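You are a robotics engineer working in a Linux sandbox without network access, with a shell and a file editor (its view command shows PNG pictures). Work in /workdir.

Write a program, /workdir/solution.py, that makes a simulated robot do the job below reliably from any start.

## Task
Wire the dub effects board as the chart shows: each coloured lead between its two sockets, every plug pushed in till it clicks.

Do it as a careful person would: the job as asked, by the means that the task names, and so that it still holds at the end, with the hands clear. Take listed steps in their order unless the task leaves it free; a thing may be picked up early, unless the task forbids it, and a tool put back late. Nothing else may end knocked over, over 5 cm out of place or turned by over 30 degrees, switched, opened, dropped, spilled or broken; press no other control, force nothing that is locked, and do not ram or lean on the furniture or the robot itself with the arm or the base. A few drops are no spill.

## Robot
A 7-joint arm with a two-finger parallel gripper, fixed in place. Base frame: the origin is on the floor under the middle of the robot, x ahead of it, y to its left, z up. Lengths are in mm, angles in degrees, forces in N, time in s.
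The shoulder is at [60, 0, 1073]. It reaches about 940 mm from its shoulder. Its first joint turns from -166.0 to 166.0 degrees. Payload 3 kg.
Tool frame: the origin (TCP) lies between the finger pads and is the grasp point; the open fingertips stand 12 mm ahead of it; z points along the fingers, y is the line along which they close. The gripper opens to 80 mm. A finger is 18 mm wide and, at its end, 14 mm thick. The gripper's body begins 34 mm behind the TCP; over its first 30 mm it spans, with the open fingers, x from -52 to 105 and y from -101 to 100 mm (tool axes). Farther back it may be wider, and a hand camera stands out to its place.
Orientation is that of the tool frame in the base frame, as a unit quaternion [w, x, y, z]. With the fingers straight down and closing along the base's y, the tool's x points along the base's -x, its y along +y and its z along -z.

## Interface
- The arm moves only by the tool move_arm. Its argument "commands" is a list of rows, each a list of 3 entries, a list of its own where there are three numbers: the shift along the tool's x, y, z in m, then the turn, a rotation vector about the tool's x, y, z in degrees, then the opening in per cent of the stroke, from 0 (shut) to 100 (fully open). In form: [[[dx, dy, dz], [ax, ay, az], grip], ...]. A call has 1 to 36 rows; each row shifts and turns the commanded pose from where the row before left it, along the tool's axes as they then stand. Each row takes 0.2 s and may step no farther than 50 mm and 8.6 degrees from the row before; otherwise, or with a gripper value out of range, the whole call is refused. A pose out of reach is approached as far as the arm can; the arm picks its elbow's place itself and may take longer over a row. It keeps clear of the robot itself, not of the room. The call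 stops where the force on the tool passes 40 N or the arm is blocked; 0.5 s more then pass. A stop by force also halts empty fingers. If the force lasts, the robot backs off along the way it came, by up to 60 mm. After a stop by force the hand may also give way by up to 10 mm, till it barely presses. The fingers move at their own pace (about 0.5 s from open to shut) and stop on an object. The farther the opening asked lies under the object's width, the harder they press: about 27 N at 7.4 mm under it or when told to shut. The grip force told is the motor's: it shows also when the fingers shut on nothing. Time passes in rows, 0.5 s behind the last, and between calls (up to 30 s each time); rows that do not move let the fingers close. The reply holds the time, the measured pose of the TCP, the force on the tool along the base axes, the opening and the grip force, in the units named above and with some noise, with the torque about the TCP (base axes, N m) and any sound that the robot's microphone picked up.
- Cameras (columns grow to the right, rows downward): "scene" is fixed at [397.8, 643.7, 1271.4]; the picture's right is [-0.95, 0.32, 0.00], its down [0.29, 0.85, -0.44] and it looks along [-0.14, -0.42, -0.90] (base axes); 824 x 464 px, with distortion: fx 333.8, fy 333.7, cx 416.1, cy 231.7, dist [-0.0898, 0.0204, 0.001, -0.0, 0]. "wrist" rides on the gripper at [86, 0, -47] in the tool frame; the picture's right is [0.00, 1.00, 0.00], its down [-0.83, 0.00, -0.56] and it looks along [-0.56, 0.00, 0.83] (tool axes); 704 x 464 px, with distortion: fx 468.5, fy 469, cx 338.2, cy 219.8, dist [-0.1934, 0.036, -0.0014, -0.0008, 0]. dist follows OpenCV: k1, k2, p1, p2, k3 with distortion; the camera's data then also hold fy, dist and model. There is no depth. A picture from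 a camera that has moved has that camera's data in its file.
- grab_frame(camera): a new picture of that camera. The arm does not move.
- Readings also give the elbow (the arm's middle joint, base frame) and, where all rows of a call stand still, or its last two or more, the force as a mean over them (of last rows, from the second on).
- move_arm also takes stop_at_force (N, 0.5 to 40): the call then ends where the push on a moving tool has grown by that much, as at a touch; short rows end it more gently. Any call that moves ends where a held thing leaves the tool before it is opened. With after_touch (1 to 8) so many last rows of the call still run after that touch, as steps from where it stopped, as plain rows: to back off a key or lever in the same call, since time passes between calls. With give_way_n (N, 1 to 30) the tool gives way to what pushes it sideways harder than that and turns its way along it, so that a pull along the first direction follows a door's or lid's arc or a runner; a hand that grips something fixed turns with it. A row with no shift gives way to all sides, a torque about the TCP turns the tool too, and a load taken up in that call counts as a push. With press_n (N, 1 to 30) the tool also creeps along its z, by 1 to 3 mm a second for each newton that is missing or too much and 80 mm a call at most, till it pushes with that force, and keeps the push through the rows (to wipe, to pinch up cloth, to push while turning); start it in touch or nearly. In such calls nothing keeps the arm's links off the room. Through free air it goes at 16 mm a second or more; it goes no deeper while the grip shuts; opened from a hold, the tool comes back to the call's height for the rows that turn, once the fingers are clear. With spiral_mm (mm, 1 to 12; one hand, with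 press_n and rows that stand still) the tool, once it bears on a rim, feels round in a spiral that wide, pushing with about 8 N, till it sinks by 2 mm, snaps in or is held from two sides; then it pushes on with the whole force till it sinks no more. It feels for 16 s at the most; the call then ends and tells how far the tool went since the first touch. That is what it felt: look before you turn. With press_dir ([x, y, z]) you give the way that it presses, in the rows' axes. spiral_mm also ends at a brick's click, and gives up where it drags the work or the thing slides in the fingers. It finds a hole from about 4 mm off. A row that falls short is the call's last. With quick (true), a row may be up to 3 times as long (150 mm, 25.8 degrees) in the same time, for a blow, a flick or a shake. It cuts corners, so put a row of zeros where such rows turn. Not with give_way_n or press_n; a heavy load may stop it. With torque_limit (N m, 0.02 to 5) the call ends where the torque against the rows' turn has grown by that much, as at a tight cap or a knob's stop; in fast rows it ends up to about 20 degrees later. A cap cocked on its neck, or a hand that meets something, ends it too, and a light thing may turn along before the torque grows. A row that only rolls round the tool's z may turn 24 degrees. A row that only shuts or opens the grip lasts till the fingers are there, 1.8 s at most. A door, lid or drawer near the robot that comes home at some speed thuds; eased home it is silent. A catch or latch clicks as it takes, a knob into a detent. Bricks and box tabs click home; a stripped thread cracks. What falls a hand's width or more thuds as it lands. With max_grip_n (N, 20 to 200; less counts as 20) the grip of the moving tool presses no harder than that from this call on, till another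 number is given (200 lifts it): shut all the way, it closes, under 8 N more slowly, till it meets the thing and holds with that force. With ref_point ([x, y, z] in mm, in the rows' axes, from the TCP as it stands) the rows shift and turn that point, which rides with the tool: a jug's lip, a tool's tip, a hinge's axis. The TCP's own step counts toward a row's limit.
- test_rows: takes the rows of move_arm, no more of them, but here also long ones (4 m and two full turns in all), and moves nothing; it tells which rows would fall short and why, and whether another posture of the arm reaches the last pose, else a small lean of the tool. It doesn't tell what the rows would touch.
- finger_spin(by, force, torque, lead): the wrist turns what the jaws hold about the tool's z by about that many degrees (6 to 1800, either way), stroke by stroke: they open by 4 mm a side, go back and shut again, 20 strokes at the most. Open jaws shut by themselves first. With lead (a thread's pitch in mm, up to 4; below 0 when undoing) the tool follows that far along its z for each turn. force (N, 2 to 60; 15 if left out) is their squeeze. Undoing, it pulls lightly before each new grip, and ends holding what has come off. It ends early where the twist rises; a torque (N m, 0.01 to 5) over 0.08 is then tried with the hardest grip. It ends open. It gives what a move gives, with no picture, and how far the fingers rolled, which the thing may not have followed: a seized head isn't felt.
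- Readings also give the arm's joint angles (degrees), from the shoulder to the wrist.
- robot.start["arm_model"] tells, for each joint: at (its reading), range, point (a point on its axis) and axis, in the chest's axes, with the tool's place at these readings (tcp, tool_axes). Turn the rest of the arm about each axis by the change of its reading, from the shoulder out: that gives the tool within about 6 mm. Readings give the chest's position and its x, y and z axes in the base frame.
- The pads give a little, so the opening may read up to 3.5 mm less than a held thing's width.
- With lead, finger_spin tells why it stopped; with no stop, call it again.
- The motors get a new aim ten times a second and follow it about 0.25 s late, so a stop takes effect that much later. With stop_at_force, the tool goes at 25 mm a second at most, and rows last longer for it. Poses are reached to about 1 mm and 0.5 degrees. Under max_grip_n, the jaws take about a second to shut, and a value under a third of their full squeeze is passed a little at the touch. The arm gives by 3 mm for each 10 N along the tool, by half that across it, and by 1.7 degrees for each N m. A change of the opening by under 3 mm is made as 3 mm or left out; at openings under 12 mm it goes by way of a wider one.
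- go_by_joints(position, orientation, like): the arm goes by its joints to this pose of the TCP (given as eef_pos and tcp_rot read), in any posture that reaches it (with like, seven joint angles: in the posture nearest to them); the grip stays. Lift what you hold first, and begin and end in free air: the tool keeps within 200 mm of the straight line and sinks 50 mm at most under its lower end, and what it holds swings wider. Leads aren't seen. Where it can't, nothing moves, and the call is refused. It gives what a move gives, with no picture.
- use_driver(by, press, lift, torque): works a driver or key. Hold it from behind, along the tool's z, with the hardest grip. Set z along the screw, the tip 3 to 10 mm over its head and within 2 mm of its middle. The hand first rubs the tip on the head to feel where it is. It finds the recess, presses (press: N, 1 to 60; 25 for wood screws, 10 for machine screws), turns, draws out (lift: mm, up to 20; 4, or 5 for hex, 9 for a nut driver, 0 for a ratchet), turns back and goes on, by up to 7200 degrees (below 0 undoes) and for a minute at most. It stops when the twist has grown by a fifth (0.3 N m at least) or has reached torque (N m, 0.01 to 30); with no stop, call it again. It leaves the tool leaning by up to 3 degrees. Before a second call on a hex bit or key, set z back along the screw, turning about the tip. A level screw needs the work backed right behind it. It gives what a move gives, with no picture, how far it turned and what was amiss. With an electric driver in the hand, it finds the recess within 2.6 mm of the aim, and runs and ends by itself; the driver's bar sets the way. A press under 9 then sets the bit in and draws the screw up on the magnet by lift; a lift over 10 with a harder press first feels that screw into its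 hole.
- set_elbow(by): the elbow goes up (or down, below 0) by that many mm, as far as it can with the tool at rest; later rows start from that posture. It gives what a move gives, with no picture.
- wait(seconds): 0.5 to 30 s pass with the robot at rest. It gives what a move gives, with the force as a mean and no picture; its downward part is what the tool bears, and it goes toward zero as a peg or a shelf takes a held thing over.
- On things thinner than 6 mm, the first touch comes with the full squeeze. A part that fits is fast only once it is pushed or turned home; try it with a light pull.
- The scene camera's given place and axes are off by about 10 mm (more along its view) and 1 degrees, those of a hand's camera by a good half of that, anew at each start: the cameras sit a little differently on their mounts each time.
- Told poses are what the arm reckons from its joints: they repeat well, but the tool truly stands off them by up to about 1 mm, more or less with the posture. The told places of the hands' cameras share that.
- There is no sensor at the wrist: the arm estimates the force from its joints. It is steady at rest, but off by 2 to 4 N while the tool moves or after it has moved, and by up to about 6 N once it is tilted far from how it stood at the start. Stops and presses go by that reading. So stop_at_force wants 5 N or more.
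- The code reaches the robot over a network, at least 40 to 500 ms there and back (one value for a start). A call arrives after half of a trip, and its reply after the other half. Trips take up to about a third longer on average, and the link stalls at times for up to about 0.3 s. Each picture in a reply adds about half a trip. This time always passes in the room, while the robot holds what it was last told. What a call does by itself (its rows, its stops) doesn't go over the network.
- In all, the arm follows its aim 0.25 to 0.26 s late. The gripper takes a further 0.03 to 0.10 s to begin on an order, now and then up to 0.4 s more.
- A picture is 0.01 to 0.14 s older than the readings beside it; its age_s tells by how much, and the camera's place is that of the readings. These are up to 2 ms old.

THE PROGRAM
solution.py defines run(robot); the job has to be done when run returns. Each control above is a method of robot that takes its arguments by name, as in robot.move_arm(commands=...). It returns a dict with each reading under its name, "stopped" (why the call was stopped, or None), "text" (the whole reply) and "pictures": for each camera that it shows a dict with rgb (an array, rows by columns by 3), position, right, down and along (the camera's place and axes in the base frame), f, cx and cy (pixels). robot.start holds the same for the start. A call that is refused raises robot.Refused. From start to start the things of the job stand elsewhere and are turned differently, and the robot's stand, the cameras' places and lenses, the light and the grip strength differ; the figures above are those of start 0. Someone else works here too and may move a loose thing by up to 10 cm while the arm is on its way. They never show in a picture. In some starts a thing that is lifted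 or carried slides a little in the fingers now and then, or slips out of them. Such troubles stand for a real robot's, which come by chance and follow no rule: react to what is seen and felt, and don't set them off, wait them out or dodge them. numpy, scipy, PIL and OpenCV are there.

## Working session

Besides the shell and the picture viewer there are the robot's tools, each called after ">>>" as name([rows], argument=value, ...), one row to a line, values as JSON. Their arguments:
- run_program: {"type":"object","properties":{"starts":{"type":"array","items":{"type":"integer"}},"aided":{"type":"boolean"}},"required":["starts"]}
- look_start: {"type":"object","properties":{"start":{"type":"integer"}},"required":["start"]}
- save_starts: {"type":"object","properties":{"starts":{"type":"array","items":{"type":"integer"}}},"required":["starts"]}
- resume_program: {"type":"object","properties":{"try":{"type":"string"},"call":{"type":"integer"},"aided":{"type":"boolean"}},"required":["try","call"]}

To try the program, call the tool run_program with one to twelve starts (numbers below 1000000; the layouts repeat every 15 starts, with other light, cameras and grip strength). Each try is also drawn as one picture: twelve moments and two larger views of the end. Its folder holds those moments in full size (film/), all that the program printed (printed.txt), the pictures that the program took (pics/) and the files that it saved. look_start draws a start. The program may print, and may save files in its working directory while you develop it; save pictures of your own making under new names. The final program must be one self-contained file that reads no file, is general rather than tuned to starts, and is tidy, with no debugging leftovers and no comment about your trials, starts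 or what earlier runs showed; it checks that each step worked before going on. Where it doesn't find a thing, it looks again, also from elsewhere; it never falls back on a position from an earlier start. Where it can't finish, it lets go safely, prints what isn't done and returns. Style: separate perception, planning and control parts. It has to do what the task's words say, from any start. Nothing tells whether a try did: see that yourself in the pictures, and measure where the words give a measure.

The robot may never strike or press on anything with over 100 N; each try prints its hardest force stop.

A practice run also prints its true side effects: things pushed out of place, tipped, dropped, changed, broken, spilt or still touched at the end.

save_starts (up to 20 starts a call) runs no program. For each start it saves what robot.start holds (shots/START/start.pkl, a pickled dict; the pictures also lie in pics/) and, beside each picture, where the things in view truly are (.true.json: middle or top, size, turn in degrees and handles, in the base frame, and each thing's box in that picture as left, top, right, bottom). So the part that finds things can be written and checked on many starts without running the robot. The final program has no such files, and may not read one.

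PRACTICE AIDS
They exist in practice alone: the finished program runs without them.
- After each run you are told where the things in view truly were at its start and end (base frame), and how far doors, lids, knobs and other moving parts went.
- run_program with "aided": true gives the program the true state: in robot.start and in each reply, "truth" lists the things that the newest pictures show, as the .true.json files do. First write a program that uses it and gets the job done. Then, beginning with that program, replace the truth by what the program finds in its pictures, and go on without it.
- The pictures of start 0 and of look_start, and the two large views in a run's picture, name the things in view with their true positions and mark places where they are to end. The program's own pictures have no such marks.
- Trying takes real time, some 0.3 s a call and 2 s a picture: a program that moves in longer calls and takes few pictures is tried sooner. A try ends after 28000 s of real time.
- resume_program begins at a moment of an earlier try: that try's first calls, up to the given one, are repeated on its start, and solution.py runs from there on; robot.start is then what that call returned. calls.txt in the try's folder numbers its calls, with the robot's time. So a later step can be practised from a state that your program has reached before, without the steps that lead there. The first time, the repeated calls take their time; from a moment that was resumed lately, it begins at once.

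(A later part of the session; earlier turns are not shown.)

```bash
cd /workdir && ls && wc -l src/*.py solution.py && cat src/00_head.py src/10_geometry.py src/60_plan.py
```

```text
dev
pics
runs
shots
solution.py
src
start0
tmp
    60 src/00_head.py
   142 src/10_geometry.py
    98 src/20_view.py
   124 src/30_board.py
    45 src/35_chart.py
   272 src/40_plugs.py
    19 src/50_sockets.py
   214 src/60_plan.py
   114 src/70_arm.py
   180 src/80_hand.py
   352 src/90_job.py
  1701 solution.py
  3321 total
"""Wire a dub effects board with five patch leads, as its chart shows.

The plugs lie flat and the sockets face up, and the hand is too bulky to make that quarter turn
with one fixed grip. So each plug is taken from above, swung upright between the finger pads by
easing its tip against the side of a pedal or of the mixer, and then pushed home till it clicks.

Parts: shapes, geometry, perception, planning, control, and the job that ties them together.
Lengths are in mm, angles in degrees, forces in N.
"""
from contextlib import suppress
from copy import copy
from dataclasses import dataclass
from itertools import product

import cv2
import numpy as np
from scipy.optimize import least_squares
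from scipy.spatial.distance import cdist
from scipy.spatial.transform import Rotation

# ------------------------------------------------------------------------------------- shapes

COLOURS = ("red", "yellow", "green", "white", "blue")

# The board in its own frame: u runs along the pedals' sockets from SAMPLER to ECHO, v from the
# pedals to the mixer, and heights count from the common top of the pedals and the mixer.
SOCKETS = {
    "SAMPLER IN": (-158, 0), "SAMPLER OUT": (-118, 0), "FILTER IN": (-66, 0), "FILTER OUT": (-26, 0),
    "SIREN GATE": (26, 0), "SIREN OUT": (66, 0), "ECHO IN": (118, 0), "ECHO OUT": (158, 0),
    "CH 1": (-112, 80), "CH 2": (-56, 80), "CH 3": (0, 80), "SEND": (56, 80), "RETURN": (112, 80),
}
DIALS = [(u, 118) for u in (-112, -56, 0, 56, 112)]
PEDAL_U = (-138, -46, 46, 138)
PEDAL_HALF_WIDTH, PEDAL_FRONT, PEDAL_BACK = 39, -97, 19
MIXER_HALF_WIDTH, MIXER_FRONT, MIXER_BACK = 148, 43, 153
PLATE_HALF_WIDTH, PLATE_FRONT, PLATE_BACK, PLATE_TOP = 194, -110, 178, -30
SWITCH_V, SWITCH_RADIUS, SWITCH_HEIGHT = -68, 8, 14
TABLE_TOP = -40
USUAL_TOP_HEIGHT = 770      # where the search for the board begins; the height is then measured
CHART_HALF_WIDTH, CHART_FOOT, CHART_SLOPE = 330, 185, 1.4       # the chart's stand, behind the mixer

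# A plug, as radius over the distance from its tip: pin, barrel, boot.
PIN_LENGTH, PIN_RADIUS = 30.0, 3.17
BARREL_RADIUS, BOOT_RADIUS = 7.5, 4.5
PLUG_MIDDLE = 46.0
CORD_RADIUS = 2.4

# The robot: the hand camera's nominal place and line of sight, and the hand, in the tool frame.
CAMERA_AT = np.array([86.0, 0.0, -47.0])
CAMERA_LOOKS = np.array([-0.562, 0.0, 0.827])
GRIP_POINT = np.array([0.0, 0.0, 5.7])      # where a plug's axis crosses the pads
FINGER_HALF_WIDTH, FINGER_THICKNESS, FINGER_END = 9.0, 14.0, 12.0
HAND_FACES = ((-31, 31, 101, -34), (-52, -28, 20, -38), (74, 105, 14, -38))     # x from, x to, half y, z
RELEASE_OPENING = 24.0
SHOULDER_AT = np.array([60.0, 0.0, 1073.0])
WRIST_MIDDLE, WRIST_PLAY = -45.0, 152.0
AXIAL_GIVE, SIDE_GIVE = 0.4, 0.25       # how far the arm yields to a newton

UP = np.array([0.0, 0.0, 1.0])


# ----------------------------------------------------------------------------------- geometry

def unit(v):
    v = np.asarray(v, float)
    return v / np.maximum(np.linalg.norm(v, axis=-1, keepdims=True), 1e-12)


def sind(angle):
    return np.sin(np.radians(angle))


def cosd(angle):
    return np.cos(np.radians(angle))


def wrap(angle):
    return (angle + 180.0) % 360.0 - 180.0


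def heading(v):
    return float(np.degrees(np.arctan2(v[1], v[0])))


def level(yaw):
    """The level unit vector with this heading."""
    return np.array([cosd(yaw), sind(yaw), 0.0])


def angle_between(a, b):
    return float(np.degrees(np.arccos(np.clip(unit(a) @ unit(b), -1, 1))))


def turn(axis, angle):
    return Rotation.from_rotvec(unit(axis) * np.radians(angle)).as_matrix()


def tool_axes(yaw, lean=0.0):
    """Fingers down, camera side towards `yaw`; a positive lean lowers the camera side."""
    x = level(yaw)
    return np.column_stack([x, np.cross(-UP, x), -UP]) @ turn([0, 1, 0], -lean)


def normals_of(axis):
    """Two unit vectors at right angles to `axis` and to each other."""
    first = unit(np.cross(axis, UP if abs(axis[2]) < 0.9 else [1.0, 0.0, 0.0]))
    return first, np.cross(axis, first)


@dataclass
class Pose:
    """A place and axes (as columns) in the base frame."""
    at: np.ndarray
    axes: np.ndarray

    def world(self, points):
        return np.asarray(points, float) @ self.axes.T + self.at

    def local(self, points):
        return (np.asarray(points, float) - self.at) @ self.axes

    def shifted(self, by):
        return Pose(self.at + by, self.axes)

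    def turned(self, axis, angle, about):
        spin = turn(axis, angle)
        return Pose(about + spin @ (self.at - about), spin @ self.axes)

    def raised_to(self, z):
        return self.shifted(UP * max(0.0, z - self.at[2]))

    @property
    def yaw(self):
        return heading(np.cross(self.axes[:, 1], -UP))

    @property
    def lean(self):
        return float(np.degrees(np.arcsin(-self.axes[2, 0])))


class Board(Pose):
    def __init__(self, origin, yaw):
        super().__init__(np.asarray(origin, float), turn(UP, yaw))

    @property
    def yaw(self):
        return heading(self.axes[:, 0])

    def inward(self, side):
        """The heading from the board's left (-1) or right (1) side to its middle."""
        return self.yaw + 90.0 * (1 + side)

    def point(self, u, v, height=0.0):
        return self.world([u, v, height])

    def socket(self, name):
        return self.point(*SOCKETS[name])

    @property
    def table_z(self):
        return self.at[2] + TABLE_TOP


@dataclass
class Plug:
    """A plug's tip, and its axis, which points from the cord to the tip."""
    tip: np.ndarray
    axis: np.ndarray
    score: float = 0.0

    def at(self, s):
        """The point(s) on the axis `s` behind the tip."""
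        return self.tip - np.multiply.outer(s, self.axis)

    @property
    def middle(self):
        return self.at(PLUG_MIDDLE)

    @property
    def swing(self):
        """In the tool frame: how far the plug points to the camera's side from straight ahead."""
        return heading(self.axis[[2, 0]])

    @property
    def reach(self):
        """In the tool frame: how far the tip stands out from the grip."""
        return float((self.tip - GRIP_POINT) @ self.axis)

    @property
    def offset(self):
        """In the tool frame: how far the axis passes from the pads' middle, towards the camera."""
        return float(np.cross(self.axis, self.tip - GRIP_POINT)[1])

    def seen_from(self, pose):
        return Plug(pose.local(self.tip), self.axis @ pose.axes, self.score)


def held_as(swing, reach, offset):
    """A plug in the tool frame; arrays of the three measures give arrays of tips and axes."""
    axis = np.stack([sind(swing), np.zeros_like(swing), cosd(swing)], -1)
    return Plug(GRIP_POINT + (reach * axis.T).T + (offset * axis[..., ::-1].T).T * [1, 0, -1], axis)


# ----------------------------------------------------------------------------------- planning

# Heights of the TCP over the board's top.
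LOW_CARRY, OVER_LOOPS, FREE_TRAVEL = 80, 140, 210
LEAD_LANDS, LEAD_HANGS, LEAD_CLEARS_BOARD = 255, 345, 430

# The board's solid parts: u from, u to, v from, v to, top.
BLOCKS = ([(-PLATE_HALF_WIDTH, PLATE_HALF_WIDTH, PLATE_FRONT, PLATE_BACK, PLATE_TOP),
           (-MIXER_HALF_WIDTH, MIXER_HALF_WIDTH, MIXER_FRONT, MIXER_BACK, 0)]
          + [(u - PEDAL_HALF_WIDTH, u + PEDAL_HALF_WIDTH, PEDAL_FRONT, PEDAL_BACK, 0) for u in PEDAL_U]
          + [(u - SWITCH_RADIUS, u + SWITCH_RADIUS, SWITCH_V - SWITCH_RADIUS, SWITCH_V + SWITCH_RADIUS, SWITCH_HEIGHT)
             for u in PEDAL_U])
# A plug as a row of balls: distance from the tip, radius.
PLUG_BALLS = np.array([(s, PIN_RADIUS) for s in (3, 9, 15, 21, 27)] + [(s, BARREL_RADIUS) for s in (35, 42, 50, 58)]
                      + [(s, BOOT_RADIUS) for s in (67, 73)])


def above_ground(board, points, margin=0.0):
    """How high points are over the table, the board and the chart, each grown sideways by `margin`."""
    u, v, height = np.moveaxis(board.local(points), -1, 0)
    ground = TABLE_TOP + np.maximum(v - CHART_FOOT, 0) * CHART_SLOPE * (np.abs(u) < CHART_HALF_WIDTH)
    for left, right, front, back, top in BLOCKS:
        within = (u > left - margin) & (u < right + margin) & (v > front - margin) & (v < back + margin)
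        ground = np.where(within, np.maximum(ground, top), ground)
    return height - ground


def from_plugs(plugs, points):
    """The least distance between the points and the plugs."""
    return min((np.min(cdist(points, plug.at(PLUG_BALLS[:, 0])) - PLUG_BALLS[:, 1]) for plug in plugs), default=np.inf)


def clutter(views, points):
    """The share of the points that show a lead."""
    return float(np.mean([np.max([view.unwarp(lead_mask(view, colour), points) for colour in COLOURS], axis=0)
                          for view in views]))


def face(xs, ys, z):
    return np.array([(x, y, z) for x in xs for y in ys], float)


def finger_ends(opening, inner=None):
    """Points of the fingers' end faces in the tool frame, reaching in to `inner` if it is given."""
    ys = np.linspace(opening / 2 if inner is None else inner, opening / 2 + FINGER_THICKNESS, 5)
    return face(np.linspace(-FINGER_HALF_WIDTH, FINGER_HALF_WIDTH, 5), np.r_[ys, -ys], FINGER_END)


def hand_points(opening):
    """Points all over the side of the hand that faces the work, in the tool frame."""
    flanks = [face((-FINGER_HALF_WIDTH, 0, FINGER_HALF_WIDTH), np.array([-1, 1]) * (opening / 2 + 16 - z / 4), z)
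              for z in (4, -4, -12, -20, -28)]
    body = [face(np.linspace(x0, x1, int((x1 - x0) / 7) + 2), np.linspace(-half, half, int(half / 3.5) + 2), z)
            for x0, x1, half, z in HAND_FACES]
    return np.concatenate([finger_ends(opening)] + flanks + body)


def wrist_angle(pose):
    """About where the last joint stands at this pose."""
    return WRIST_MIDDLE + wrap(heading(pose.at - SHOULDER_AT) + 180.0 - pose.yaw - WRIST_MIDDLE)


def wrist_strain(pose):
    """By how many degrees the last joint would be too near its stop."""
    return max(0.0, abs(wrist_angle(pose) - WRIST_MIDDLE) - WRIST_PLAY)


def turning_path(start, goal, wrist):
    """Poses along a straight line that turn the way the last joint, now at `wrist`, has room to."""
    now = wrist + wrap(wrist_angle(start) - wrist)
    spin = now - wrist_angle(goal) + wrap(heading(goal.at - SHOULDER_AT) - heading(start.at - SHOULDER_AT))
    return [Pose(start.at + part * (goal.at - start.at),
                 tool_axes(start.yaw + part * spin, start.lean + part * (goal.lean - start.lean)))
            for part in np.linspace(0, 1, int(abs(spin) // 60) + 2)[1:]]


def view_pose(target, yaw, lean, distance):
    """The tool's pose at which its camera looks at the target from this distance."""
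    axes = tool_axes(yaw, lean)
    return Pose(target - axes @ (CAMERA_AT + distance * CAMERA_LOOKS), axes)


@dataclass
class Grasp:
    pose: Pose
    opening: float
    cost: float


def plan_grasp(board, plug, others, views=(), failed=()):
    """The best grasp across the barrel with the camera on the pin's side; None if there's no room."""
    dip = float(np.degrees(np.arcsin(-plug.axis[2])))
    skews = (0, -8, 8, -16, 16, -24, 24) if dip < 65 else range(-180, 180, 20)
    others = [other for other in others if np.linalg.norm(other.middle - plug.middle) < 170]
    best = None
    for skew, station, spare in product(skews, (52, 55, 49), (14, 7)):
        slant = min(abs(skew), 24) * (dip < 65)
        opening = 2 * BARREL_RADIUS / cosd(slant) + 2 * FINGER_HALF_WIDTH * sind(slant) / cosd(slant) + spare
        pose = Pose(plug.at(station) + 2.5 * UP, tool_axes(heading(plug.axis) + skew, max(min(dip + 5, 0), -35)))
        hand = hand_points(opening)
        leeway = np.where(hand[:, 2] < FINGER_END, 2.5, -0.5)        # only the fingertips may brush the ground
        too_low = np.max(leeway - above_ground(board, pose.world(hand), 2.0))
        if too_low > 6:
            continue
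        pose = pose.shifted(UP * max(too_low, 0.0))
        room = from_plugs(others, pose.world(hand))
        cost = (abs(skew) / (10 if dip < 65 else 90) + abs(station - 52) / 6 + 0.5 * (spare < 10) + wrist_strain(pose) / 3
                + max(too_low - 2.5, 0) + max(3 - room, 0) * 1.5
                + 3 * sum(np.linalg.norm(pose.at - before.at) < 5 and abs(wrap(pose.yaw - before.yaw)) < 12 for before in failed))
        if views:
            cost += 12 * clutter(views, pose.world(finger_ends(opening, BARREL_RADIUS + 4) - [0, 0, CORD_RADIUS]))
        if room > -2 and (best is None or cost < best.cost):
            best = Grasp(pose, opening, cost)
    return best


UPRIGHT = held_as(0.0, 52.0, 0.0)       # a plug in the middle of the pads, along the fingers


def when_swung(held):
    """How a held plug is likely to sit once it is swung upright: it creeps away from the camera."""
    return held_as(3.5, held.reach + 1, held.offset - 6.5 * sind(held.swing))


def sits_well(held):
    """Whether the held plug lies deep enough between the pads to be swung and pushed."""
    return 45 < held.reach < 61.5 and -20 < held.swing < 104 and -9.5 < when_swung(held).offset < 8


# A held plug is swung upright along this course. Each step gives its swing in the tool and the
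# tool's lean; together they set how steeply the plug points at the wall.
PIVOT_SWINGS = (-4, 8, 25, 40, 60, 75, 100)
PIVOT_LEANS = (-20, -10, 0, 10, 20, 25, 25)
WALL_U, WALL_V, WALL_DEPTH = PEDAL_U[-1] + PEDAL_HALF_WIDTH, -35.0, 7.0


def pivot_path(board, held, side):
    """Poses that keep the held plug's tip on the outer pedal's wall while the hand goes over it."""
    inward, grip = level(board.inward(side)), held.at(held.reach)
    ball = board.point(side * WALL_U, WALL_V, -WALL_DEPTH) - inward * (PIN_RADIUS - 1)
    poses = []
    for swing in np.linspace(held.swing, PIVOT_SWINGS[0], int(held.swing // 8) + 3):
        lean = np.interp(swing, PIVOT_SWINGS, PIVOT_LEANS)
        axes = tool_axes(board.inward(side), lean)
        axis = axes @ [sind(swing), 0, cosd(swing)]
        poses.append(Pose(ball - axis * (held.reach - PIN_RADIUS) - axes @ grip, axes))
    return poses


def over_socket(board, socket, held, yaw, height):
    """The tool's pose at which the held plug stands upright with its tip `height` over the socket."""
    axes = tool_axes(yaw, held.swing)
    return Pose(board.socket(socket) + UP * height - axes @ held.tip, axes)


def plan_push(board, socket, held, standing, side, failed=()):
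    """The yaw at which the hand has most room to push the held plug home; None if there is none."""
    hand, options = hand_points(RELEASE_OPENING), []
    for twist in range(-165, 181, 15):
        yaw = board.inward(side) + twist
        pose = over_socket(board, socket, held, yaw, -PIN_LENGTH)
        points = pose.world(hand)
        room = min(from_plugs(standing, points), above_ground(board, points, 2.0).min() - 2)
        cost = (abs(twist) / 45 + max(2 - room, 0) + wrist_strain(pose) / 3
                + 0.7 * sum(abs(wrap(yaw - before)) < 25 for before in failed))
        if room > -2:
            options.append((cost, yaw))
    return min(options)[1] if options else None


def plan_anchor(sockets, lies):
    """Which socket to take first, and the side to which the rest of the lead is then laid out."""
    return min(product(sockets, (-1, 1)), key=lambda choice: 40 * (choice[1] != lies)
               + 4 * max(0, 50 - choice[1] * SOCKETS[choice[0]][0]) - 0.1 * choice[1] * SOCKETS[choice[0]][0])


def plan_order(wiring, lying):
    """The leads, given the u at which each lies, in the order in which to wire them.

    Those next to the board come first, but none whose first plug another lead would be laid out over.
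    """
    anchors = {colour: plan_anchor(wiring[colour], np.sign(u)) for colour, u in lying.items()}

    def in_way_of(colour, other):
        (u, v), (other_u, other_v) = SOCKETS[anchors[colour][0]], SOCKETS[anchors[other][0]]
        return v == other_v and (u - other_u) * anchors[other][1] > 0

    order = []
    while len(order) < len(lying):
        left = [colour for colour in lying if colour not in order]
        order.append(min(left, key=lambda colour: (any(in_way_of(colour, other) for other in left), abs(lying[colour]))))
    return order + [colour for colour in COLOURS if colour not in order]


def lay_out_path(board, socket, side, aside):
    """Poses from one at which the lead hangs free, by one at which its other plug lands, to the socket."""
    u, v = SOCKETS[socket]
    out, across = max(side * u + 140, 265), 0.6 * v + aside
    return [Pose(board.point(*place), tool_axes(board.inward(side))) for place in
            ((side * (out + 25), across, LEAD_HANGS), (side * out, across, LEAD_LANDS), (u, v, OVER_LOOPS))]


def plan_resting_place(board, side, anchor, others, views):
    """A pose over a free part of the table at which to put a plug down, within its cord's reach."""
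    options = []
    for u, v, outward in product((235, 260, 290, 320), range(-50, 111, 20), (0, 45)):
        pose = Pose(board.point(side * u, v, TABLE_TOP), tool_axes(board.yaw - 90 + side * outward))
        patch = pose.world(face(np.arange(-30, 56, 8), np.arange(-32, 33, 8), -CORD_RADIUS))
        stretch = 0 if anchor is None else max(np.linalg.norm(pose.at - board.socket(anchor)) - 210, 0)
        options.append((u / 200 + abs(v) / 300 + stretch / 10 + max(20 - from_plugs(others, patch), 0) / 5
                        + (30 * clutter(views, patch) if views else 0) + wrist_strain(pose), len(options), pose))
    return min(options)[2]
```

```bash
cd /workdir && cat src/70_arm.py src/80_hand.py
```

```text
# --------------------------------------------------------------------------- control: the arm

class Setback(Exception):
    """A step didn't work. The job goes on from what the pictures then show."""


class Arm:
    """Moves the tool through poses, keeping track of the pose that it was last told to hold."""

    MOST_ROWS = 36

    def __init__(self, robot):
        self.robot = robot
        self.reading = robot.start
        self.aim = self.pose
        self.opening = self.gap
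        self.mount, self.table_colour = np.zeros(6), None
        self.heard = ""

    @property
    def pose(self):
        w, x, y, z = self.reading["tcp_rot"]
        return Pose(np.array(self.reading["eef_pos"], float), Rotation.from_quat([x, y, z, w]).as_matrix())

    @property
    def force(self):
        return np.array(self.reading["contact_force"], float)

    @property
    def gap(self):
        return float(self.reading["finger_gap"])

    @property
    def joints(self):
        return self.reading["joint angles"]

    def steps(self, poses, step, swing):
        """The way from the aim through the poses, in steps of `step` mm and `swing` degrees at most."""
        way = [self.aim]
        for goal in poses:
            start = way[-1]
            spin = Rotation.from_matrix(start.axes.T @ goal.axes).as_rotvec()
            count = np.ceil(max(np.linalg.norm(goal.at - start.at) / step, np.degrees(np.linalg.norm(spin)) / swing, 1))
            way += [Pose(start.at + part * (goal.at - start.at), start.axes @ Rotation.from_rotvec(part * spin).as_matrix())
                    for part in np.arange(1, count + 1) / count]
        return way[1:]

    def send(self, way, **options):
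        """One call along the way; False if something stopped the tool or it fell short."""
        rows = [[(start.local(end.at) / 1000).tolist(),
                 Rotation.from_matrix(start.axes.T @ end.axes).as_rotvec(degrees=True).tolist(),
                 min(self.opening / 0.8, 100.0)] for start, end in zip([self.aim] + way, way)]
        self.reading = self.robot.move_arm(commands=rows, **options)
        self.heard += str(self.reading.get("heard") or "")
        give = 8 + 0.5 * np.linalg.norm(self.force)
        there = (not self.reading["stopped"] and "out of reach" not in self.reading["text"]
                 and np.linalg.norm(self.pose.at - way[-1].at) < give)
        self.aim = way[-1] if there else self.pose
        return there

    def move(self, *poses, step=40.0, swing=8.0, **options):
        way = self.steps(poses, step, swing)
        return all(self.send(way[first:first + self.MOST_ROWS], **options) for first in range(0, len(way), self.MOST_ROWS))

    def rise(self, by, **options):
        return self.move(self.aim.shifted(UP * by), **options)

    def glide(self, *poses, step):
        """Go through the poses with a gentle start and stop, so that a hanging lead doesn't swing."""
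        fine, way, done = self.steps(poses, 1.0, 7.0 / step), [], 0.0
        while done < len(fine):
            done += min(step, step * (len(way) + 1) / 6, np.sqrt(step / 3 * (len(fine) - done)) + 0.3)
            way.append(fine[int(np.clip(done - 1, 0, len(fine) - 1))])
        return self.move(*way, step=45.0, swing=8.5)

    def path_to(self, goal, z):
        """Poses that lead up to the height z, across, and down to the goal."""
        start = self.aim.raised_to(z)
        return [start, *turning_path(start, goal.raised_to(z), self.joints[6]), goal]

    def travel(self, goal, z, **options):
        return self.move(*self.path_to(goal, z), goal, **options)

    def rest(self, rows=1, **options):
        return self.send([self.aim] * rows, **options)

    def open_to(self, gap):
        self.opening = gap
        self.rest()

    def settle(self):
        """In free air: come to rest and count from there, which takes the arm's small lag out."""
        self.rest()
        self.aim = self.pose

    def bear(self, force, most=4.0):
        """One step towards bearing down with this force, or pulling if it is below 0, giving way sideways."""
        sideways = np.clip(SIDE_GIVE * self.force[:2], -1.5, 1.5)
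        self.move(self.aim.shifted(np.r_[sideways, np.clip(AXIAL_GIVE * (self.force[2] - force), -most, most)]))

    def centre_elbow(self):
        """In free air: bring an elbow that has drifted to the side back over the line to the tool."""
        if abs(self.joints[2]) > 22:
            like = [heading(self.aim.at - SHOULDER_AT), 20.0, 0.0, 110.0, 0.0, 55.0, wrist_angle(self.aim)]
            with suppress(self.robot.Refused):
                self.reading = self.robot.go_by_joints(position=self.reading["eef_pos"],
                                                       orientation=self.reading["tcp_rot"], like=like)
                self.aim = self.pose

    def look(self, camera="wrist"):
        picture = self.robot.grab_frame(camera=camera)["pictures"][camera]
        return View(picture, self.mount, self.table_colour) if camera == "wrist" else View(picture)


# ------------------------------------------------------------------- control: handling a plug

PUSH_FORCE = 21.0


class Hand:
    """The steps of handling a plug. Each checks its outcome and raises Setback if it isn't right."""

    def __init__(self, arm, board):
        self.arm, self.board = arm, board

    def z(self, height):
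        return self.board.at[2] + height

    def go(self, goal):
        """Travel with an empty hand."""
        if not self.arm.travel(goal, self.z(FREE_TRAVEL)):
            raise Setback("the arm didn't get there")

    def view(self, target, turned, lean, distance):
        """A picture of the target, from the robot's side of it but for `turned` degrees."""
        self.go(view_pose(target, self.board.yaw - 90 + turned, lean, distance))
        return self.arm.look()

    def check_carried(self, arrived=True):
        if not 12.0 < self.arm.gap < 15.3:
            raise Setback("the fingers don't hold just a plug's barrel")
        if not arrived:
            raise Setback("the plug's way was blocked")

    def carry(self, goal, height):
        self.check_carried(self.arm.travel(goal, self.z(height), step=25))

    def measure_grip(self, colour, expected, spread):
        """The held plug in the tool frame, from pictures at two or, in doubt, three heights."""
        views = [self.arm.look().seen_from(self.arm.pose)]
        for _ in range(2):
            self.check_carried(self.arm.rise(25, step=15))
            views.append(self.arm.look().seen_from(self.arm.pose))
            held = held_plug(views, colour, expected, np.array(spread))
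            if held.score > 1.0:
                break
        if held.score < 0.55:
            raise Setback("the held plug isn't seen clearly")
        return held

    def hover(self, grasp, height):
        """Go above the grasp with the fingers open for it."""
        self.arm.opening = grasp.opening
        above = grasp.pose.shifted(UP * height)
        if np.linalg.norm((above.at - self.arm.aim.at)[:2]) > 25:
            self.go(above)
        elif not self.arm.travel(above, self.arm.aim.at[2]):
            raise Setback("the arm didn't get there")

    def pick(self, grasp):
        """Lower the fingers round the plug, shut them and lift it off; returns where they shut."""
        arm = self.arm
        arm.move(grasp.pose, step=6, stop_at_force=12)
        if arm.pose.at[2] > grasp.pose.at[2] + 5.5:
            raise Setback("something is in the fingers' way")
        arm.open_to(0.0)
        self.check_carried()
        shut_at = arm.pose
        self.check_carried(arm.rise(40, step=15))
        return shut_at

    def swing_upright(self, held, side, height):
        """Turn the plug between the pads by easing its tip against the outer pedal's wall."""
        arm, path = self.arm, pivot_path(self.board, held, side)
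        outward = -level(self.board.inward(side))
        self.carry(path[0].shifted(12 * outward + 30 * UP), height)
        self.check_carried(arm.move(path[0].shifted(12 * outward), step=15))
        self.check_carried(arm.move(*path, step=3, swing=3))
        self.check_carried(arm.move(arm.aim.shifted(10 * outward), arm.aim.shifted(10 * outward + 15 * UP), step=8))

    def lay_out(self, socket, side, aside):
        """Let the lead hang, then bring the plug over its socket so that the other one lands on the table."""
        arm, board = self.arm, self.board
        hanging, *descent = lay_out_path(board, socket, side, aside)
        here = np.sign(board.local(arm.aim.at)[0])
        if here == side:
            start = arm.aim.raised_to(self.z(FREE_TRAVEL))
            path = [start, *turning_path(start, hanging, arm.joints[6])]
        else:
            start = Pose(board.point(here * 220, WALL_V, LEAD_CLEARS_BOARD), tool_axes(arm.aim.yaw))
            across = Pose(board.point(side * 220, WALL_V, LEAD_CLEARS_BOARD), hanging.axes)
            path = [start, *turning_path(start, across, arm.joints[6]), hanging]
        self.check_carried(arm.glide(*path, step=22))
        self.check_carried(arm.rest(3))
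        self.check_carried(arm.glide(*descent, step=15))

    def feed_pin(self, socket, held, yaw):
        """Lower the pin into the socket. If it meets the rim, feel along the line that the camera judges worst."""
        arm = self.arm

        def at(height, ahead=0.0):
            return over_socket(self.board, socket, held, yaw, height).shifted(ahead * level(yaw))

        self.check_carried(arm.travel(at(45), arm.aim.at[2], step=20))
        self.check_carried(arm.move(at(7), step=8, stop_at_force=10))
        arm.settle()
        for ahead in (0.0, -2.4, 2.4, -4.8, 4.8):
            entered = arm.move(at(4, ahead), at(-8, ahead), step=2.5, stop_at_force=7)
            self.check_carried()
            if entered or arm.pose.at[2] < at(-4.5).at[2]:
                return
            arm.move(at(5, ahead), step=5)
        raise Setback("the pin didn't find the socket")

    def push_home(self, socket):
        """Push the plug down its socket, rocking it where it binds; True if it clicks."""
        arm, mouth = self.arm, self.board.socket(socket)
        rocks, clicks = [3.0, 4.5, 6.0], arm.heard.count("snap")
        for _ in range(24):
            before = arm.pose.at[2]
            arm.bear(PUSH_FORCE)
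            if arm.heard.count("snap") > clicks or arm.pose.at[2] < mouth[2] + FINGER_END + 5:
                break
            if arm.force[2] > PUSH_FORCE - 5 and arm.pose.at[2] > before - 0.7:
                if not rocks:
                    break
                angle = rocks.pop(0)
                arm.move(*[arm.aim.turned(arm.aim.axes[:, 1], way * angle, mouth) for way in (1, -1, 0)], swing=1.5)
                if arm.heard.count("snap") > clicks:
                    break
        arm.bear(3.0, most=9.0)
        return arm.heard.count("snap") > clicks

    def grip_standing(self, socket, height, yaw):
        """From just above it, grip a plug that stands in a socket."""
        arm = self.arm
        arm.open_to(RELEASE_OPENING)
        grip = over_socket(self.board, socket, UPRIGHT, yaw, height - PIN_LENGTH)
        arm.move(grip, step=5, stop_at_force=15)
        if arm.pose.at[2] > grip.at[2] + 7:
            raise Setback("something is in the fingers' way")
        arm.open_to(0.0)
        self.check_carried()

    def pull_out(self, socket):
        """Draw the gripped plug straight out of its socket."""
        arm = self.arm
        for _ in range(16):
            if arm.pose.at[2] > self.board.socket(socket)[2] + 52:
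                break
            arm.bear(-PUSH_FORCE)
        self.check_carried(arm.rise(50, step=8))

    def withdraw(self):
        """Rise clear of the leads; where one hangs on the hand, turn the hand out from under it."""
        arm = self.arm
        for twist in (0, 30, -60, 0):
            if twist:
                arm.move(arm.aim.turned(UP, twist, arm.aim.at).shifted(-10 * UP), step=5, stop_at_force=10)
            if arm.move(arm.aim.raised_to(self.z(FREE_TRAVEL)), step=25, stop_at_force=7):
                arm.centre_elbow()
                return

    def release(self):
        """Let go of a standing plug; returns a close picture of it."""
        self.arm.open_to(RELEASE_OPENING)
        self.arm.rise(70, step=10, stop_at_force=10)
        view = self.arm.look()
        self.withdraw()
        return view

    def put_down(self, place, height):
        """Carry whatever the fingers hold to a place on the table, and leave it there."""
        arm = self.arm
        arm.move(arm.aim.raised_to(self.z(height)), step=20, stop_at_force=15)
        above = place.shifted(85 * UP)
        trail = 0.5 * max(arm.aim.at[2] - self.z(FREE_TRAVEL), 0.0)       # so that a hanging lead isn't heaped
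        outside = above.shifted(trail * np.sign(self.board.local(place.at)[0]) * self.board.axes[:, 0])
        arm.move(*arm.path_to(outside, arm.aim.at[2])[:-1], above, step=20)
        arm.move(place.shifted(16 * UP), step=8, stop_at_force=6)
        arm.open_to(45.0)
        arm.rise(60, step=15)
```

```bash
cd /workdir && cat src/90_job.py dev/trace.py dev/notes.sh dev/build.sh
```

```text
# ------------------------------------------------------------------------------------ the job

# Views, as (u, v, turned, lean, distance), that fix the board and the hand camera's mount.
SURVEY_VIEWS = ((0, 40, 0, -28, 230), (-60, 40, 55, 0, 260), (0, 40, 0, 14, 260), (60, 40, -55, 0, 260))
# Places (u, v) round which lost leads are looked for.
SEARCH_PLACES = ((-330, 0), (330, 0), (0, 20), (-520, 0), (520, 0), (-400, 160), (400, 160), (0, -130))
# How far (swing, reach, offset) a held plug tends to be from what is expected of it.
SPREAD_PICKED, SPREAD_SWUNG, SPREAD_CARRIED, SPREAD_UPSET = (5, 1.5, 1.5), (2.5, 3, 1.8), (2.5, 1.5, 1.2), (8, 4, 2.5)
TRIES_PER_LEAD, ROUNDS = 8, 3


def side_of(socket):
    return 1 if SOCKETS[socket][0] > 0 else -1


class Job:
    """Keeps track of which plugs are home, and chooses the next step from that and from what it sees."""

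    def __init__(self, robot):
        self.arm = Arm(robot)
        self.board = self.hand = None
        self.wiring = {}
        self.home = set()           # sockets whose plug has clicked
        self.loose = {}             # socket: how far above home a plug stands that hasn't
        self.last_seen = {}         # colour: where a free plug of it was
        self.views, self.others = [], []    # the last look round, and the other plugs that it showed
        self.failed_grasps, self.failed_pushes = [], {socket: [] for socket in SOCKETS}

    # ---- finding things

    def find_board(self):
        """Fix the board's pose and the hand camera's mount, starting from the scene camera's picture."""
        arm = self.arm
        arm.opening = 80.0
        for attempt in range(4):
            board, fit = spot_board(arm.look("scene"), USUAL_TOP_HEIGHT)
            if fit < 0.3:
                arm.move(arm.aim.turned(UP, 25, SHOULDER_AT).raised_to(USUAL_TOP_HEIGHT + LEAD_LANDS))
                continue
            views = [Hand(arm, board).view(board.point(0, 20), 15 * attempt, -15, 350)]
            board, _ = spot_board(views[0], USUAL_TOP_HEIGHT, board)
            for u, v, turned, lean, distance in SURVEY_VIEWS:
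                pose = view_pose(board.point(u, v), board.yaw - 90 + turned, lean, distance + 20 * attempt)
                arm.move(pose, pose)
                views.append(arm.look())
            board, mount, good_views = calibrate(views, board)
            if good_views >= 3:
                self.board, self.hand = board, Hand(arm, board)
                arm.mount, arm.table_colour = mount, table_colour(views, board)
                return
        raise Setback("the board wasn't found")

    def find_wiring(self):
        """Read the chart until two pictures agree."""
        readings = []
        for u, distance in product((0, 50, -50, 130, -130), (400, 440)):
            wiring = read_chart(self.hand.view(self.board.point(u, 330, 80), 0, 32, distance))
            if wiring and wiring in readings:
                self.wiring = wiring
                return
            readings.append(wiring)
        raise Setback("the chart couldn't be read")

    def standing(self, but=None):
        return [standing_plug(self.board, socket, self.loose.get(socket, 0.0))
                for socket in self.home | set(self.loose) if socket != but]

    def free_plugs(self, views, colour, flat=False):
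        """The plugs of a colour that the views show outside the sockets."""
        taken = np.array([plug.middle for plug in self.standing()]).reshape(-1, 3)

        def possible(points):
            apart = np.linalg.norm(points[..., None, :2] - taken[:, :2], axis=-1).min(axis=-1, initial=np.inf)
            return (above_ground(self.board, points, 4.0 * flat) > BARREL_RADIUS - 3) & (apart > 11)

        count = 2 - sum(socket in self.home or socket in self.loose for socket in self.wiring[colour])
        plugs = find_plugs(views, colour, self.board.table_z, possible, flat) if count else []
        return [plug for plug in plugs if possible(plug.middle)][:count]

    def find_leads(self):
        """Note where each lead lies."""
        views = [self.hand.view(self.board.point(side * 350, 0, TABLE_TOP), -10 * side, -12, 390) for side in (-1, 1)]
        for colour in COLOURS:
            plugs = [plug for view in views for plug in self.free_plugs([view], colour, flat=True)]
            if plugs:
                self.last_seen[colour] = max(plugs, key=lambda plug: plug.score).middle

    def look_round(self, colour, place, turned):
        """Two pictures of a place; returns the colour's plugs there and notes all the others."""
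        place = np.array([place[0], place[1], self.board.table_z])
        self.arm.opening = 80.0
        self.views = [self.hand.view(place, turned + half, -8, 340) for half in (-35, 35)]
        found = {each: self.free_plugs(self.views, each) for each in COLOURS}
        self.others = self.standing() + [plug for each in COLOURS if each != colour for plug in found[each]]
        return [fit_edges(self.views, colour, plug)[0] for plug in found[colour]]

    def choose_plug(self, colour, anchor):
        """A free plug of the colour that can be grasped, with its grasp; None if there is none."""
        places = [self.last_seen[colour]] if colour in self.last_seen else []
        if anchor:
            u, v = SOCKETS[anchor]
            places += [self.board.point(u + along, v + across) for along, across in
                       ((170 * side_of(anchor), 0), (0, 0), (-170 * side_of(anchor), 0), (0, -150))]
        else:
            places += [self.board.point(u, v) for u, v in SEARCH_PLACES]
        for place in places:
            plugs = self.look_round(colour, place, (0, -20, 20)[len(self.failed_grasps) % 3])
            options = []
            for plug in plugs:
                others = self.others + [other for other in plugs if other is not plug]
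                grasp = plan_grasp(self.board, plug, others, self.views, self.failed_grasps)
                if grasp:
                    options.append((grasp.cost + 10 * (1 - plug.score), len(options), plug, grasp, others))
            if options:
                _, _, plug, grasp, self.others = min(options)
                return plug, grasp
            if anchor and any(plug.score > 0.75 for plug in plugs):
                break
        return None

    # ---- handling one plug

    def pick_up(self, colour, plug, grasp):
        """Check from close by that the plug is still there, then take it; returns it in the tool frame."""
        hand, arm = self.hand, self.arm

        def seen_again(height):
            hand.hover(grasp, height)
            view = arm.look()
            found = plug_again(view, colour, plug)
            if found is None or np.linalg.norm(found.middle - plug.middle) > 9:
                raise Setback("the plug isn't where it was seen")
            return view, found

        self.last_seen[colour] = plug.middle
        try:
            close_view, _ = seen_again(110)
            plug = fit_edges(self.views + [close_view], colour, plug)[0]
            grasp = plan_grasp(self.board, plug, self.others, [close_view], self.failed_grasps) or grasp
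            _, plug = seen_again(35)
            grasp = plan_grasp(self.board, plug, self.others, [close_view], self.failed_grasps) or grasp
            arm.aim = arm.pose
            hand.hover(grasp, 25)
            taken = plug.seen_from(hand.pick(grasp))
        except Setback:
            self.failed_grasps.append(grasp.pose)
            raise
        return hand.measure_grip(colour, taken, SPREAD_PICKED)

    def stand_upright(self, colour, held, side, height):
        """Swing the plug until it points along the fingers."""
        for _ in range(3):
            if not sits_well(held):
                raise Setback("the plug sits badly in the fingers")
            if held.swing < 14:
                return held
            self.hand.swing_upright(held, side, height)
            held, height = self.hand.measure_grip(colour, when_swung(held), SPREAD_SWUNG), 0
        raise Setback("the plug doesn't stay upright")

    def push_yaw(self, socket, held, side):
        yaw = plan_push(self.board, socket, held, self.standing(but=socket), side, self.failed_pushes[socket])
        if yaw is None:
            raise Setback("the hand has no room at the socket")
        return yaw

    def insert(self, colour, socket, held, side):
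        """Bring the upright plug over the socket, look at it once more, push it home and let go."""
        hand, spread = self.hand, SPREAD_CARRIED
        for _ in range(3):
            hand.carry(over_socket(self.board, socket, held, self.push_yaw(socket, held, side), 75), OVER_LOOPS)
            held = self.stand_upright(colour, hand.measure_grip(colour, held, spread), side, OVER_LOOPS)
            yaw, spread = self.push_yaw(socket, held, side), SPREAD_UPSET
            try:
                hand.carry(over_socket(self.board, socket, held, yaw, 80), OVER_LOOPS)
                hand.feed_pin(socket, held, yaw)
            except Setback:
                hand.check_carried(self.arm.rise(60, step=8))
            else:
                if hand.push_home(socket):
                    return self.let_go_in(colour, socket)
                height = max(self.arm.pose.world(held.tip)[2] - standing_plug(self.board, socket).tip[2], 0.0)
                if height < PIN_LENGTH - 12:        # deep enough to stand while the fingers take a better hold
                    self.loose[socket], held = height, UPRIGHT
                    hand.grip_standing(socket, height + 3, yaw)
                    if hand.push_home(socket):
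                        return self.let_go_in(colour, socket)
                self.pull_out(socket)
            self.failed_pushes[socket].append(yaw)
        raise Setback("the plug didn't go in")

    def let_go_in(self, colour, socket):
        self.home.add(socket)
        self.loose.pop(socket, None)
        self.judge([self.hand.release()], colour, socket)

    def judge(self, views, colour, socket):
        """Bring the record of a socket in line with the pictures; returns the height of its plug."""
        height = height_in_socket(views, self.board, socket, colour)
        if height is not None and socket not in self.home:
            self.loose[socket] = height
        elif height is None and looks_empty(views, self.board, socket):
            self.home.discard(socket)
            self.loose.pop(socket, None)
        return height

    def grip_in(self, socket, height):
        """Go to the plug that stands in a socket, and grip it."""
        yaw = self.push_yaw(socket, UPRIGHT, side_of(socket))
        self.arm.opening = RELEASE_OPENING
        self.hand.go(over_socket(self.board, socket, UPRIGHT, yaw, height + 50))
        try:
            self.hand.grip_standing(socket, height, yaw)
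        except Setback:
            self.failed_pushes[socket].append(yaw)
            raise

    def pull_out(self, socket):
        self.hand.pull_out(socket)
        self.home.discard(socket)
        self.loose.pop(socket, None)

    def press_in(self, colour, socket):
        """Push home a plug that stands in its socket without having clicked; failing that, put it in afresh."""
        self.grip_in(socket, self.loose[socket])
        if self.hand.push_home(socket):
            return self.let_go_in(colour, socket)
        self.pull_out(socket)
        self.insert(colour, socket, UPRIGHT, side_of(socket))

    def anchor_lead(self, colour, held, lies, attempt):
        """Lay the lead out and put its first plug in."""
        socket, side = plan_anchor(self.wiring[colour], lies)
        aside = (0, -40, 30)[attempt % 3]
        self.hand.lay_out(socket, side, aside)
        self.last_seen[colour] = lay_out_path(self.board, socket, side, aside)[0].at
        self.insert(colour, socket, held, side)

    def anchor_of(self, colour):
        return next((socket for socket in self.wiring[colour] if socket in self.home), None)

    def side_for(self, point, anchor):
        """The side of the board at which to handle a plug that is now at this point."""
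        u = self.board.local(point)[0]
        return side_of(anchor) if anchor and abs(u) < WALL_U else np.sign(u)

    def next_step(self, colour, attempt):
        """Put one more plug of the lead in."""
        sockets, anchor = self.wiring[colour], self.anchor_of(colour)
        for socket in sockets:
            if socket in self.loose:
                return self.press_in(colour, socket)
        choice = self.choose_plug(colour, anchor)
        if choice is None and anchor is None:
            raise Setback("no plug of the lead can be grasped")
        if choice is None:      # the free plug is out of the fingers' reach: lay the lead out afresh
            self.grip_in(anchor, 0.0)
            self.pull_out(anchor)
            self.hand.check_carried(self.arm.move(self.arm.aim.raised_to(self.hand.z(LEAD_HANGS)), stop_at_force=12))
            return self.anchor_lead(colour, UPRIGHT, side_of(anchor), attempt)
        side = self.side_for(choice[0].middle, anchor)
        on_board = abs(self.board.local(choice[0].middle)[0]) < WALL_U
        held = self.pick_up(colour, *choice)
        if on_board and not anchor:
            raise Setback("the lead lies on the board")
        held = self.stand_upright(colour, held, side, OVER_LOOPS if on_board else LOW_CARRY)
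        if anchor:
            self.insert(colour, next(socket for socket in sockets if socket != anchor), held, side)
        else:
            self.anchor_lead(colour, held, side, attempt)

    def recover(self, colour):
        """After a setback: put down what the fingers hold, rise, and see what the sockets hold."""
        arm, anchor = self.arm, self.anchor_of(colour)
        on_board = abs(self.board.local(arm.pose.at)[0]) < WALL_U
        if arm.opening == 0 and arm.gap > 11:
            place = plan_resting_place(self.board, self.side_for(arm.pose.at, anchor), anchor, self.others, self.views)
            self.hand.put_down(place, LOW_CARRY if not on_board else OVER_LOOPS if anchor else LEAD_HANGS)
            self.last_seen[colour] = place.at
        elif arm.opening == 0:
            self.last_seen[colour] = arm.pose.at
            arm.open_to(RELEASE_OPENING)
        self.hand.withdraw()
        if on_board or "pop" in arm.heard:
            self.inspect()

    # ---- the whole

    def inspect(self):
        """Look at all the sockets from three sides; returns those whose clicked plug seems to stand proud."""
        self.arm.opening, self.arm.heard = 80.0, ""
        views = [self.hand.view(self.board.point(u, 40), turned, 10, 350) for u, turned in ((-60, 50), (0, 0), (60, -50))]
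        heights = {(colour, socket): self.judge(views, colour, socket) for colour in COLOURS for socket in self.wiring[colour]}
        return [pair for pair, height in heights.items() if pair[1] in self.home and height is not None and height > 4]

    def make_sure(self, colour, socket):
        """Look closer at a plug that seems to have lifted since it clicked, and push it back if it has."""
        views = [self.hand.view(self.board.socket(socket), turned, 10, 270) for turned in (-60, -20, 20, 60)]
        height = height_in_socket(views, self.board, socket, colour)
        if height is not None and height > 4:
            self.grip_in(socket, height)
            self.hand.push_home(socket)
            self.let_go_in(colour, socket)

    def unfinished(self):
        return [colour for colour in COLOURS if not self.wiring or not self.home.issuperset(self.wiring[colour])]

    def attempt(self, colour, step, *details):
        """Take a step with a lead; after a setback, get ready for the next."""
        try:
            step(colour, *details)
        except (Setback, self.arm.robot.Refused) as setback:
            print(f"{colour} lead: {setback}; going on from there")
            with suppress(Setback):
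                self.recover(colour)

    def wire(self, colour):
        self.failed_grasps = []
        for attempt in range(TRIES_PER_LEAD):
            if colour in self.unfinished():
                self.attempt(colour, self.next_step, attempt)

    def do(self):
        self.find_board()
        self.find_wiring()
        self.find_leads()
        order = plan_order(self.wiring, {colour: self.board.local(place)[0] for colour, place in self.last_seen.items()})
        for _ in range(ROUNDS):
            for colour in order:
                self.wire(colour)
            for colour, socket in self.inspect():
                self.attempt(colour, self.make_sure, socket)
            if not self.unfinished():
                return

    def stand_clear(self):
        arm = self.arm
        if arm.opening == 0:
            arm.open_to(RELEASE_OPENING)
        arm.move(arm.aim.raised_to(USUAL_TOP_HEIGHT + LEAD_LANDS), step=20)


def run(robot):
    job = Job(robot)
    try:
        job.do()
    except (Setback, robot.Refused) as trouble:
        print(f"Stopped: {trouble}")
    job.stand_clear()
    left = job.unfinished()
    print(f"Not done: the {', '.join(left)} lead" if left else "All five leads are wired.")


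# ======== development tracing
import pickle, traceback, time as _time
np.set_printoptions(precision=1, suppress=True, linewidth=200)
class Rec:
    def __init__(s,robot): s.r=robot; s.start=robot.start; s.Refused=robot.Refused; s.log=[]; s.state={k:v for k,v in robot.start.items() if k!='pictures'}; s.n=0; s.truth=robot.start.get('truth')
    def __getattr__(s,name):
        def call(**kw):
            if s.state['time']>_CAP: raise _Cap()
            r=getattr(s.r,name)(**kw); s.n+=1
            if 'eef_pos' in r: s.state={k:v for k,v in r.items() if k not in('pictures','truth','text')}
            if name=='grab_frame':
                s.truth=r.get('truth'); p=dict(r['pictures'][kw['camera']]); p['rgb']=cv2.imencode('.png',p['rgb'])[1]
                s.log.append(dict(tag='/'.join(_stack),colour=_G.get('colour'),call=s.n,cam=kw['camera'],pic=p,truth=r.get('truth'),state=s.state))
            elif r.get('stopped') or r.get('heard'): _note('   !',name,(r.get('stopped') or '')[:70],r.get('heard') or '',_where())
            if name!='grab_frame': print(f"[{s.n}] {'/'.join(_stack[-2:])} {name} {len(kw.get('commands',[]))} {_where(1)} {r.get('heard') or ''} {(r.get('stopped') or '')[:40]}",file=_G['c'],flush=True)
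            return r
        return call
class _Cap(BaseException): pass
_CAP=1400
_stack=[]; _G={}
def _note(*a): print(f"[{_G['r'].n}]",*a,file=_G['f'],flush=True)
def _i(x): return '('+','.join(str(int(round(float(k)))) for k in x)+')'
def _where(fine=0):
    j=_G['job']; st=_G['r'].state; b=j.board
    if fine and b: return f"t{st['time']:.0f} aim{b.local(j.arm.aim.at)} at{b.local(st['eef_pos'])} F{np.array(st['contact_force'])@b.axes} gap{st['finger_gap']} q{_i(st['joint angles'])}"
    return f"t{st['time']:.0f} at{_i(b.local(st['eef_pos']) if b else st['eef_pos'])} F{_i(st['contact_force'])} gap{st['finger_gap']} q{_i(st['joint angles'])}"
def _pl(p):
    b=_G['job'].board
    return 'None' if p is None else f"{_i(b.local(p.at(39)))}h{wrap(heading(p.axis)-b.yaw):.0f}d{np.degrees(np.arcsin(-p.axis[2])):.0f}s{p.score:.2f}"
def _tr(c):
    b=_G['job'].board
    return 'T:'+' '.join(f"{_i(b.local(t['centre']))}t{t['tilt']:.0f}" for t in _G['r'].truth or [] if t['name']==f'{c} plug')
def _th():
    P=_G['job'].arm.pose; ts=[t for t in _G['r'].truth or [] if t['name']==f"{_G['colour']} plug"]
    if not ts: return ''
    t=min(ts,key=lambda t:np.linalg.norm(np.array(t['centre'])-P.at)); x=level(P.yaw); a=x*sind(t['tilt'])-UP*cosd(t['tilt'])
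    return 'T:'+_h(Plug(np.array(t['centre'])+39*a,a).seen_from(P))
def _h(h): g=h.at(h.reach); return f"sw{h.swing:.0f} reach{h.reach:.1f} grip({g[0]:.1f},{g[2]:.1f}) tip{h.tip}"
def _wrap(owner,name,show=None):
    f=owner[name] if isinstance(owner,dict) else getattr(owner,name)
    def g(*a,**k):
        _stack.append(name)
        if name=='wire': _G['colour']=a[1]
        try: r=f(*a,**k)
        except Setback as e:
            if not getattr(e,'told',0): e.told=1; _note('SETBACK','/'.join(_stack[1:]),e,_where())
            raise
        finally: _stack.pop()
        if show:
            try: s=show(r,*a,**k)
            except Exception as e: s='trace error '+repr(e)
            if s is not None: _note(name,s)
        return r
    if isinstance(owner,dict): owner[name]=g
    else: setattr(owner,name,g)
_w=lambda r,*a,**k:_where()
_wrap(Job,'find_board',lambda r,j:f"{[float(x) for x in j.board.at]} {j.board.yaw} {[float(x) for x in j.arm.mount]}")
_wrap(Job,'find_wiring'); _wrap(Job,'find_leads',lambda r,j:' '.join(c+_i(j.board.local(j.last_seen[c])) if c in j.last_seen else c+'?' for c in COLOURS))
_wrap(Job,'wire',lambda r,j,c:f'{c} ======== '+_where())
_wrap(Job,'look_round',lambda r,j,c,p,t:f"{c} {_i(j.board.local(p))} {[_pl(x) for x in r]} {_tr(c)}")
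_wrap(Job,'inspect',lambda r,j:f"{len(j.home)} {j.loose} {r} "+' '.join(f"{_i(j.board.local(t['centre']))}" for t in _G['r'].truth or [] if t['name'].endswith('plug')))
_wrap(Job,'recover',_w); _wrap(Job,'insert'); _wrap(Job,'pick_up'); _wrap(Job,'stand_upright'); _wrap(Job,'grip_in',_w); _wrap(Job,'pull_out',_w); _wrap(Job,'make_sure',_w)
_wrap(globals(),'plug_again',lambda r,v,c,p:f"{_pl(r)} {_tr(c)}")
_wrap(globals(),'held_plug',lambda r,v,c,e,s:f"{_h(r)} sc{r.score:.2f} n{len(v)} {_th()}")
_wrap(globals(),'height_in_socket',lambda r,v,b,s,c:f"{s} {r}" if (r is None and s in _G['job'].home) or (r is not None and abs(r)>2) or len(v)==1 else None)
_wrap(Hand,'pick',lambda r,h,g:f"open{g.opening:.0f} cost{g.cost:.1f} yaw{wrap(g.pose.yaw-h.board.yaw):.0f} dz{r.at[2]-g.pose.at[2]:.1f} "+_where())
_wrap(Hand,'feed_pin',lambda r,h,s,held,yaw:f"{s} yaw{wrap(yaw-h.board.yaw):.0f} "+_where())
_wrap(Hand,'push_home',lambda r,h,s:f"{s} {r} "+_where())
for _n in('swing_upright','lay_out','put_down','grip_standing'): _wrap(Hand,_n,_w)
for _n in('measure_grip','hover','release','withdraw'): _wrap(Hand,_n)
_run=run; _init=Job.__init__
def _init2(s,robot): _G['job']=s; _init(s,robot)
Job.__init__=_init2
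def run(robot):
    _G['r']=Rec(robot); _G['f']=open('notes.txt','w'); _G['c']=open('moves.txt','w')
    try: _run(_G['r'])
    except _Cap: print('CAPPED')
    except Exception: _note(traceback.format_exc()); print(traceback.format_exc()[-400:])
    finally: _note('END',_where(),f'cpu{_time.process_time():.0f}'); pickle.dump(_G['r'].log,open('log.pkl','wb'))
#!/bin/bash
# notes.sh run start [grep pattern]
cat /workdir/runs/$(printf %03d $1)_start$2/notes.txt | grep -E "${3:-.}" | cut -c1-200
#!/bin/bash
cd /workdir; if [ "$1" = final ]; then cat src/*.py > solution.py; else cat src/*.py dev/trace.py > solution.py; fi; python3 -c "import solution" && wc -l solution.py
```

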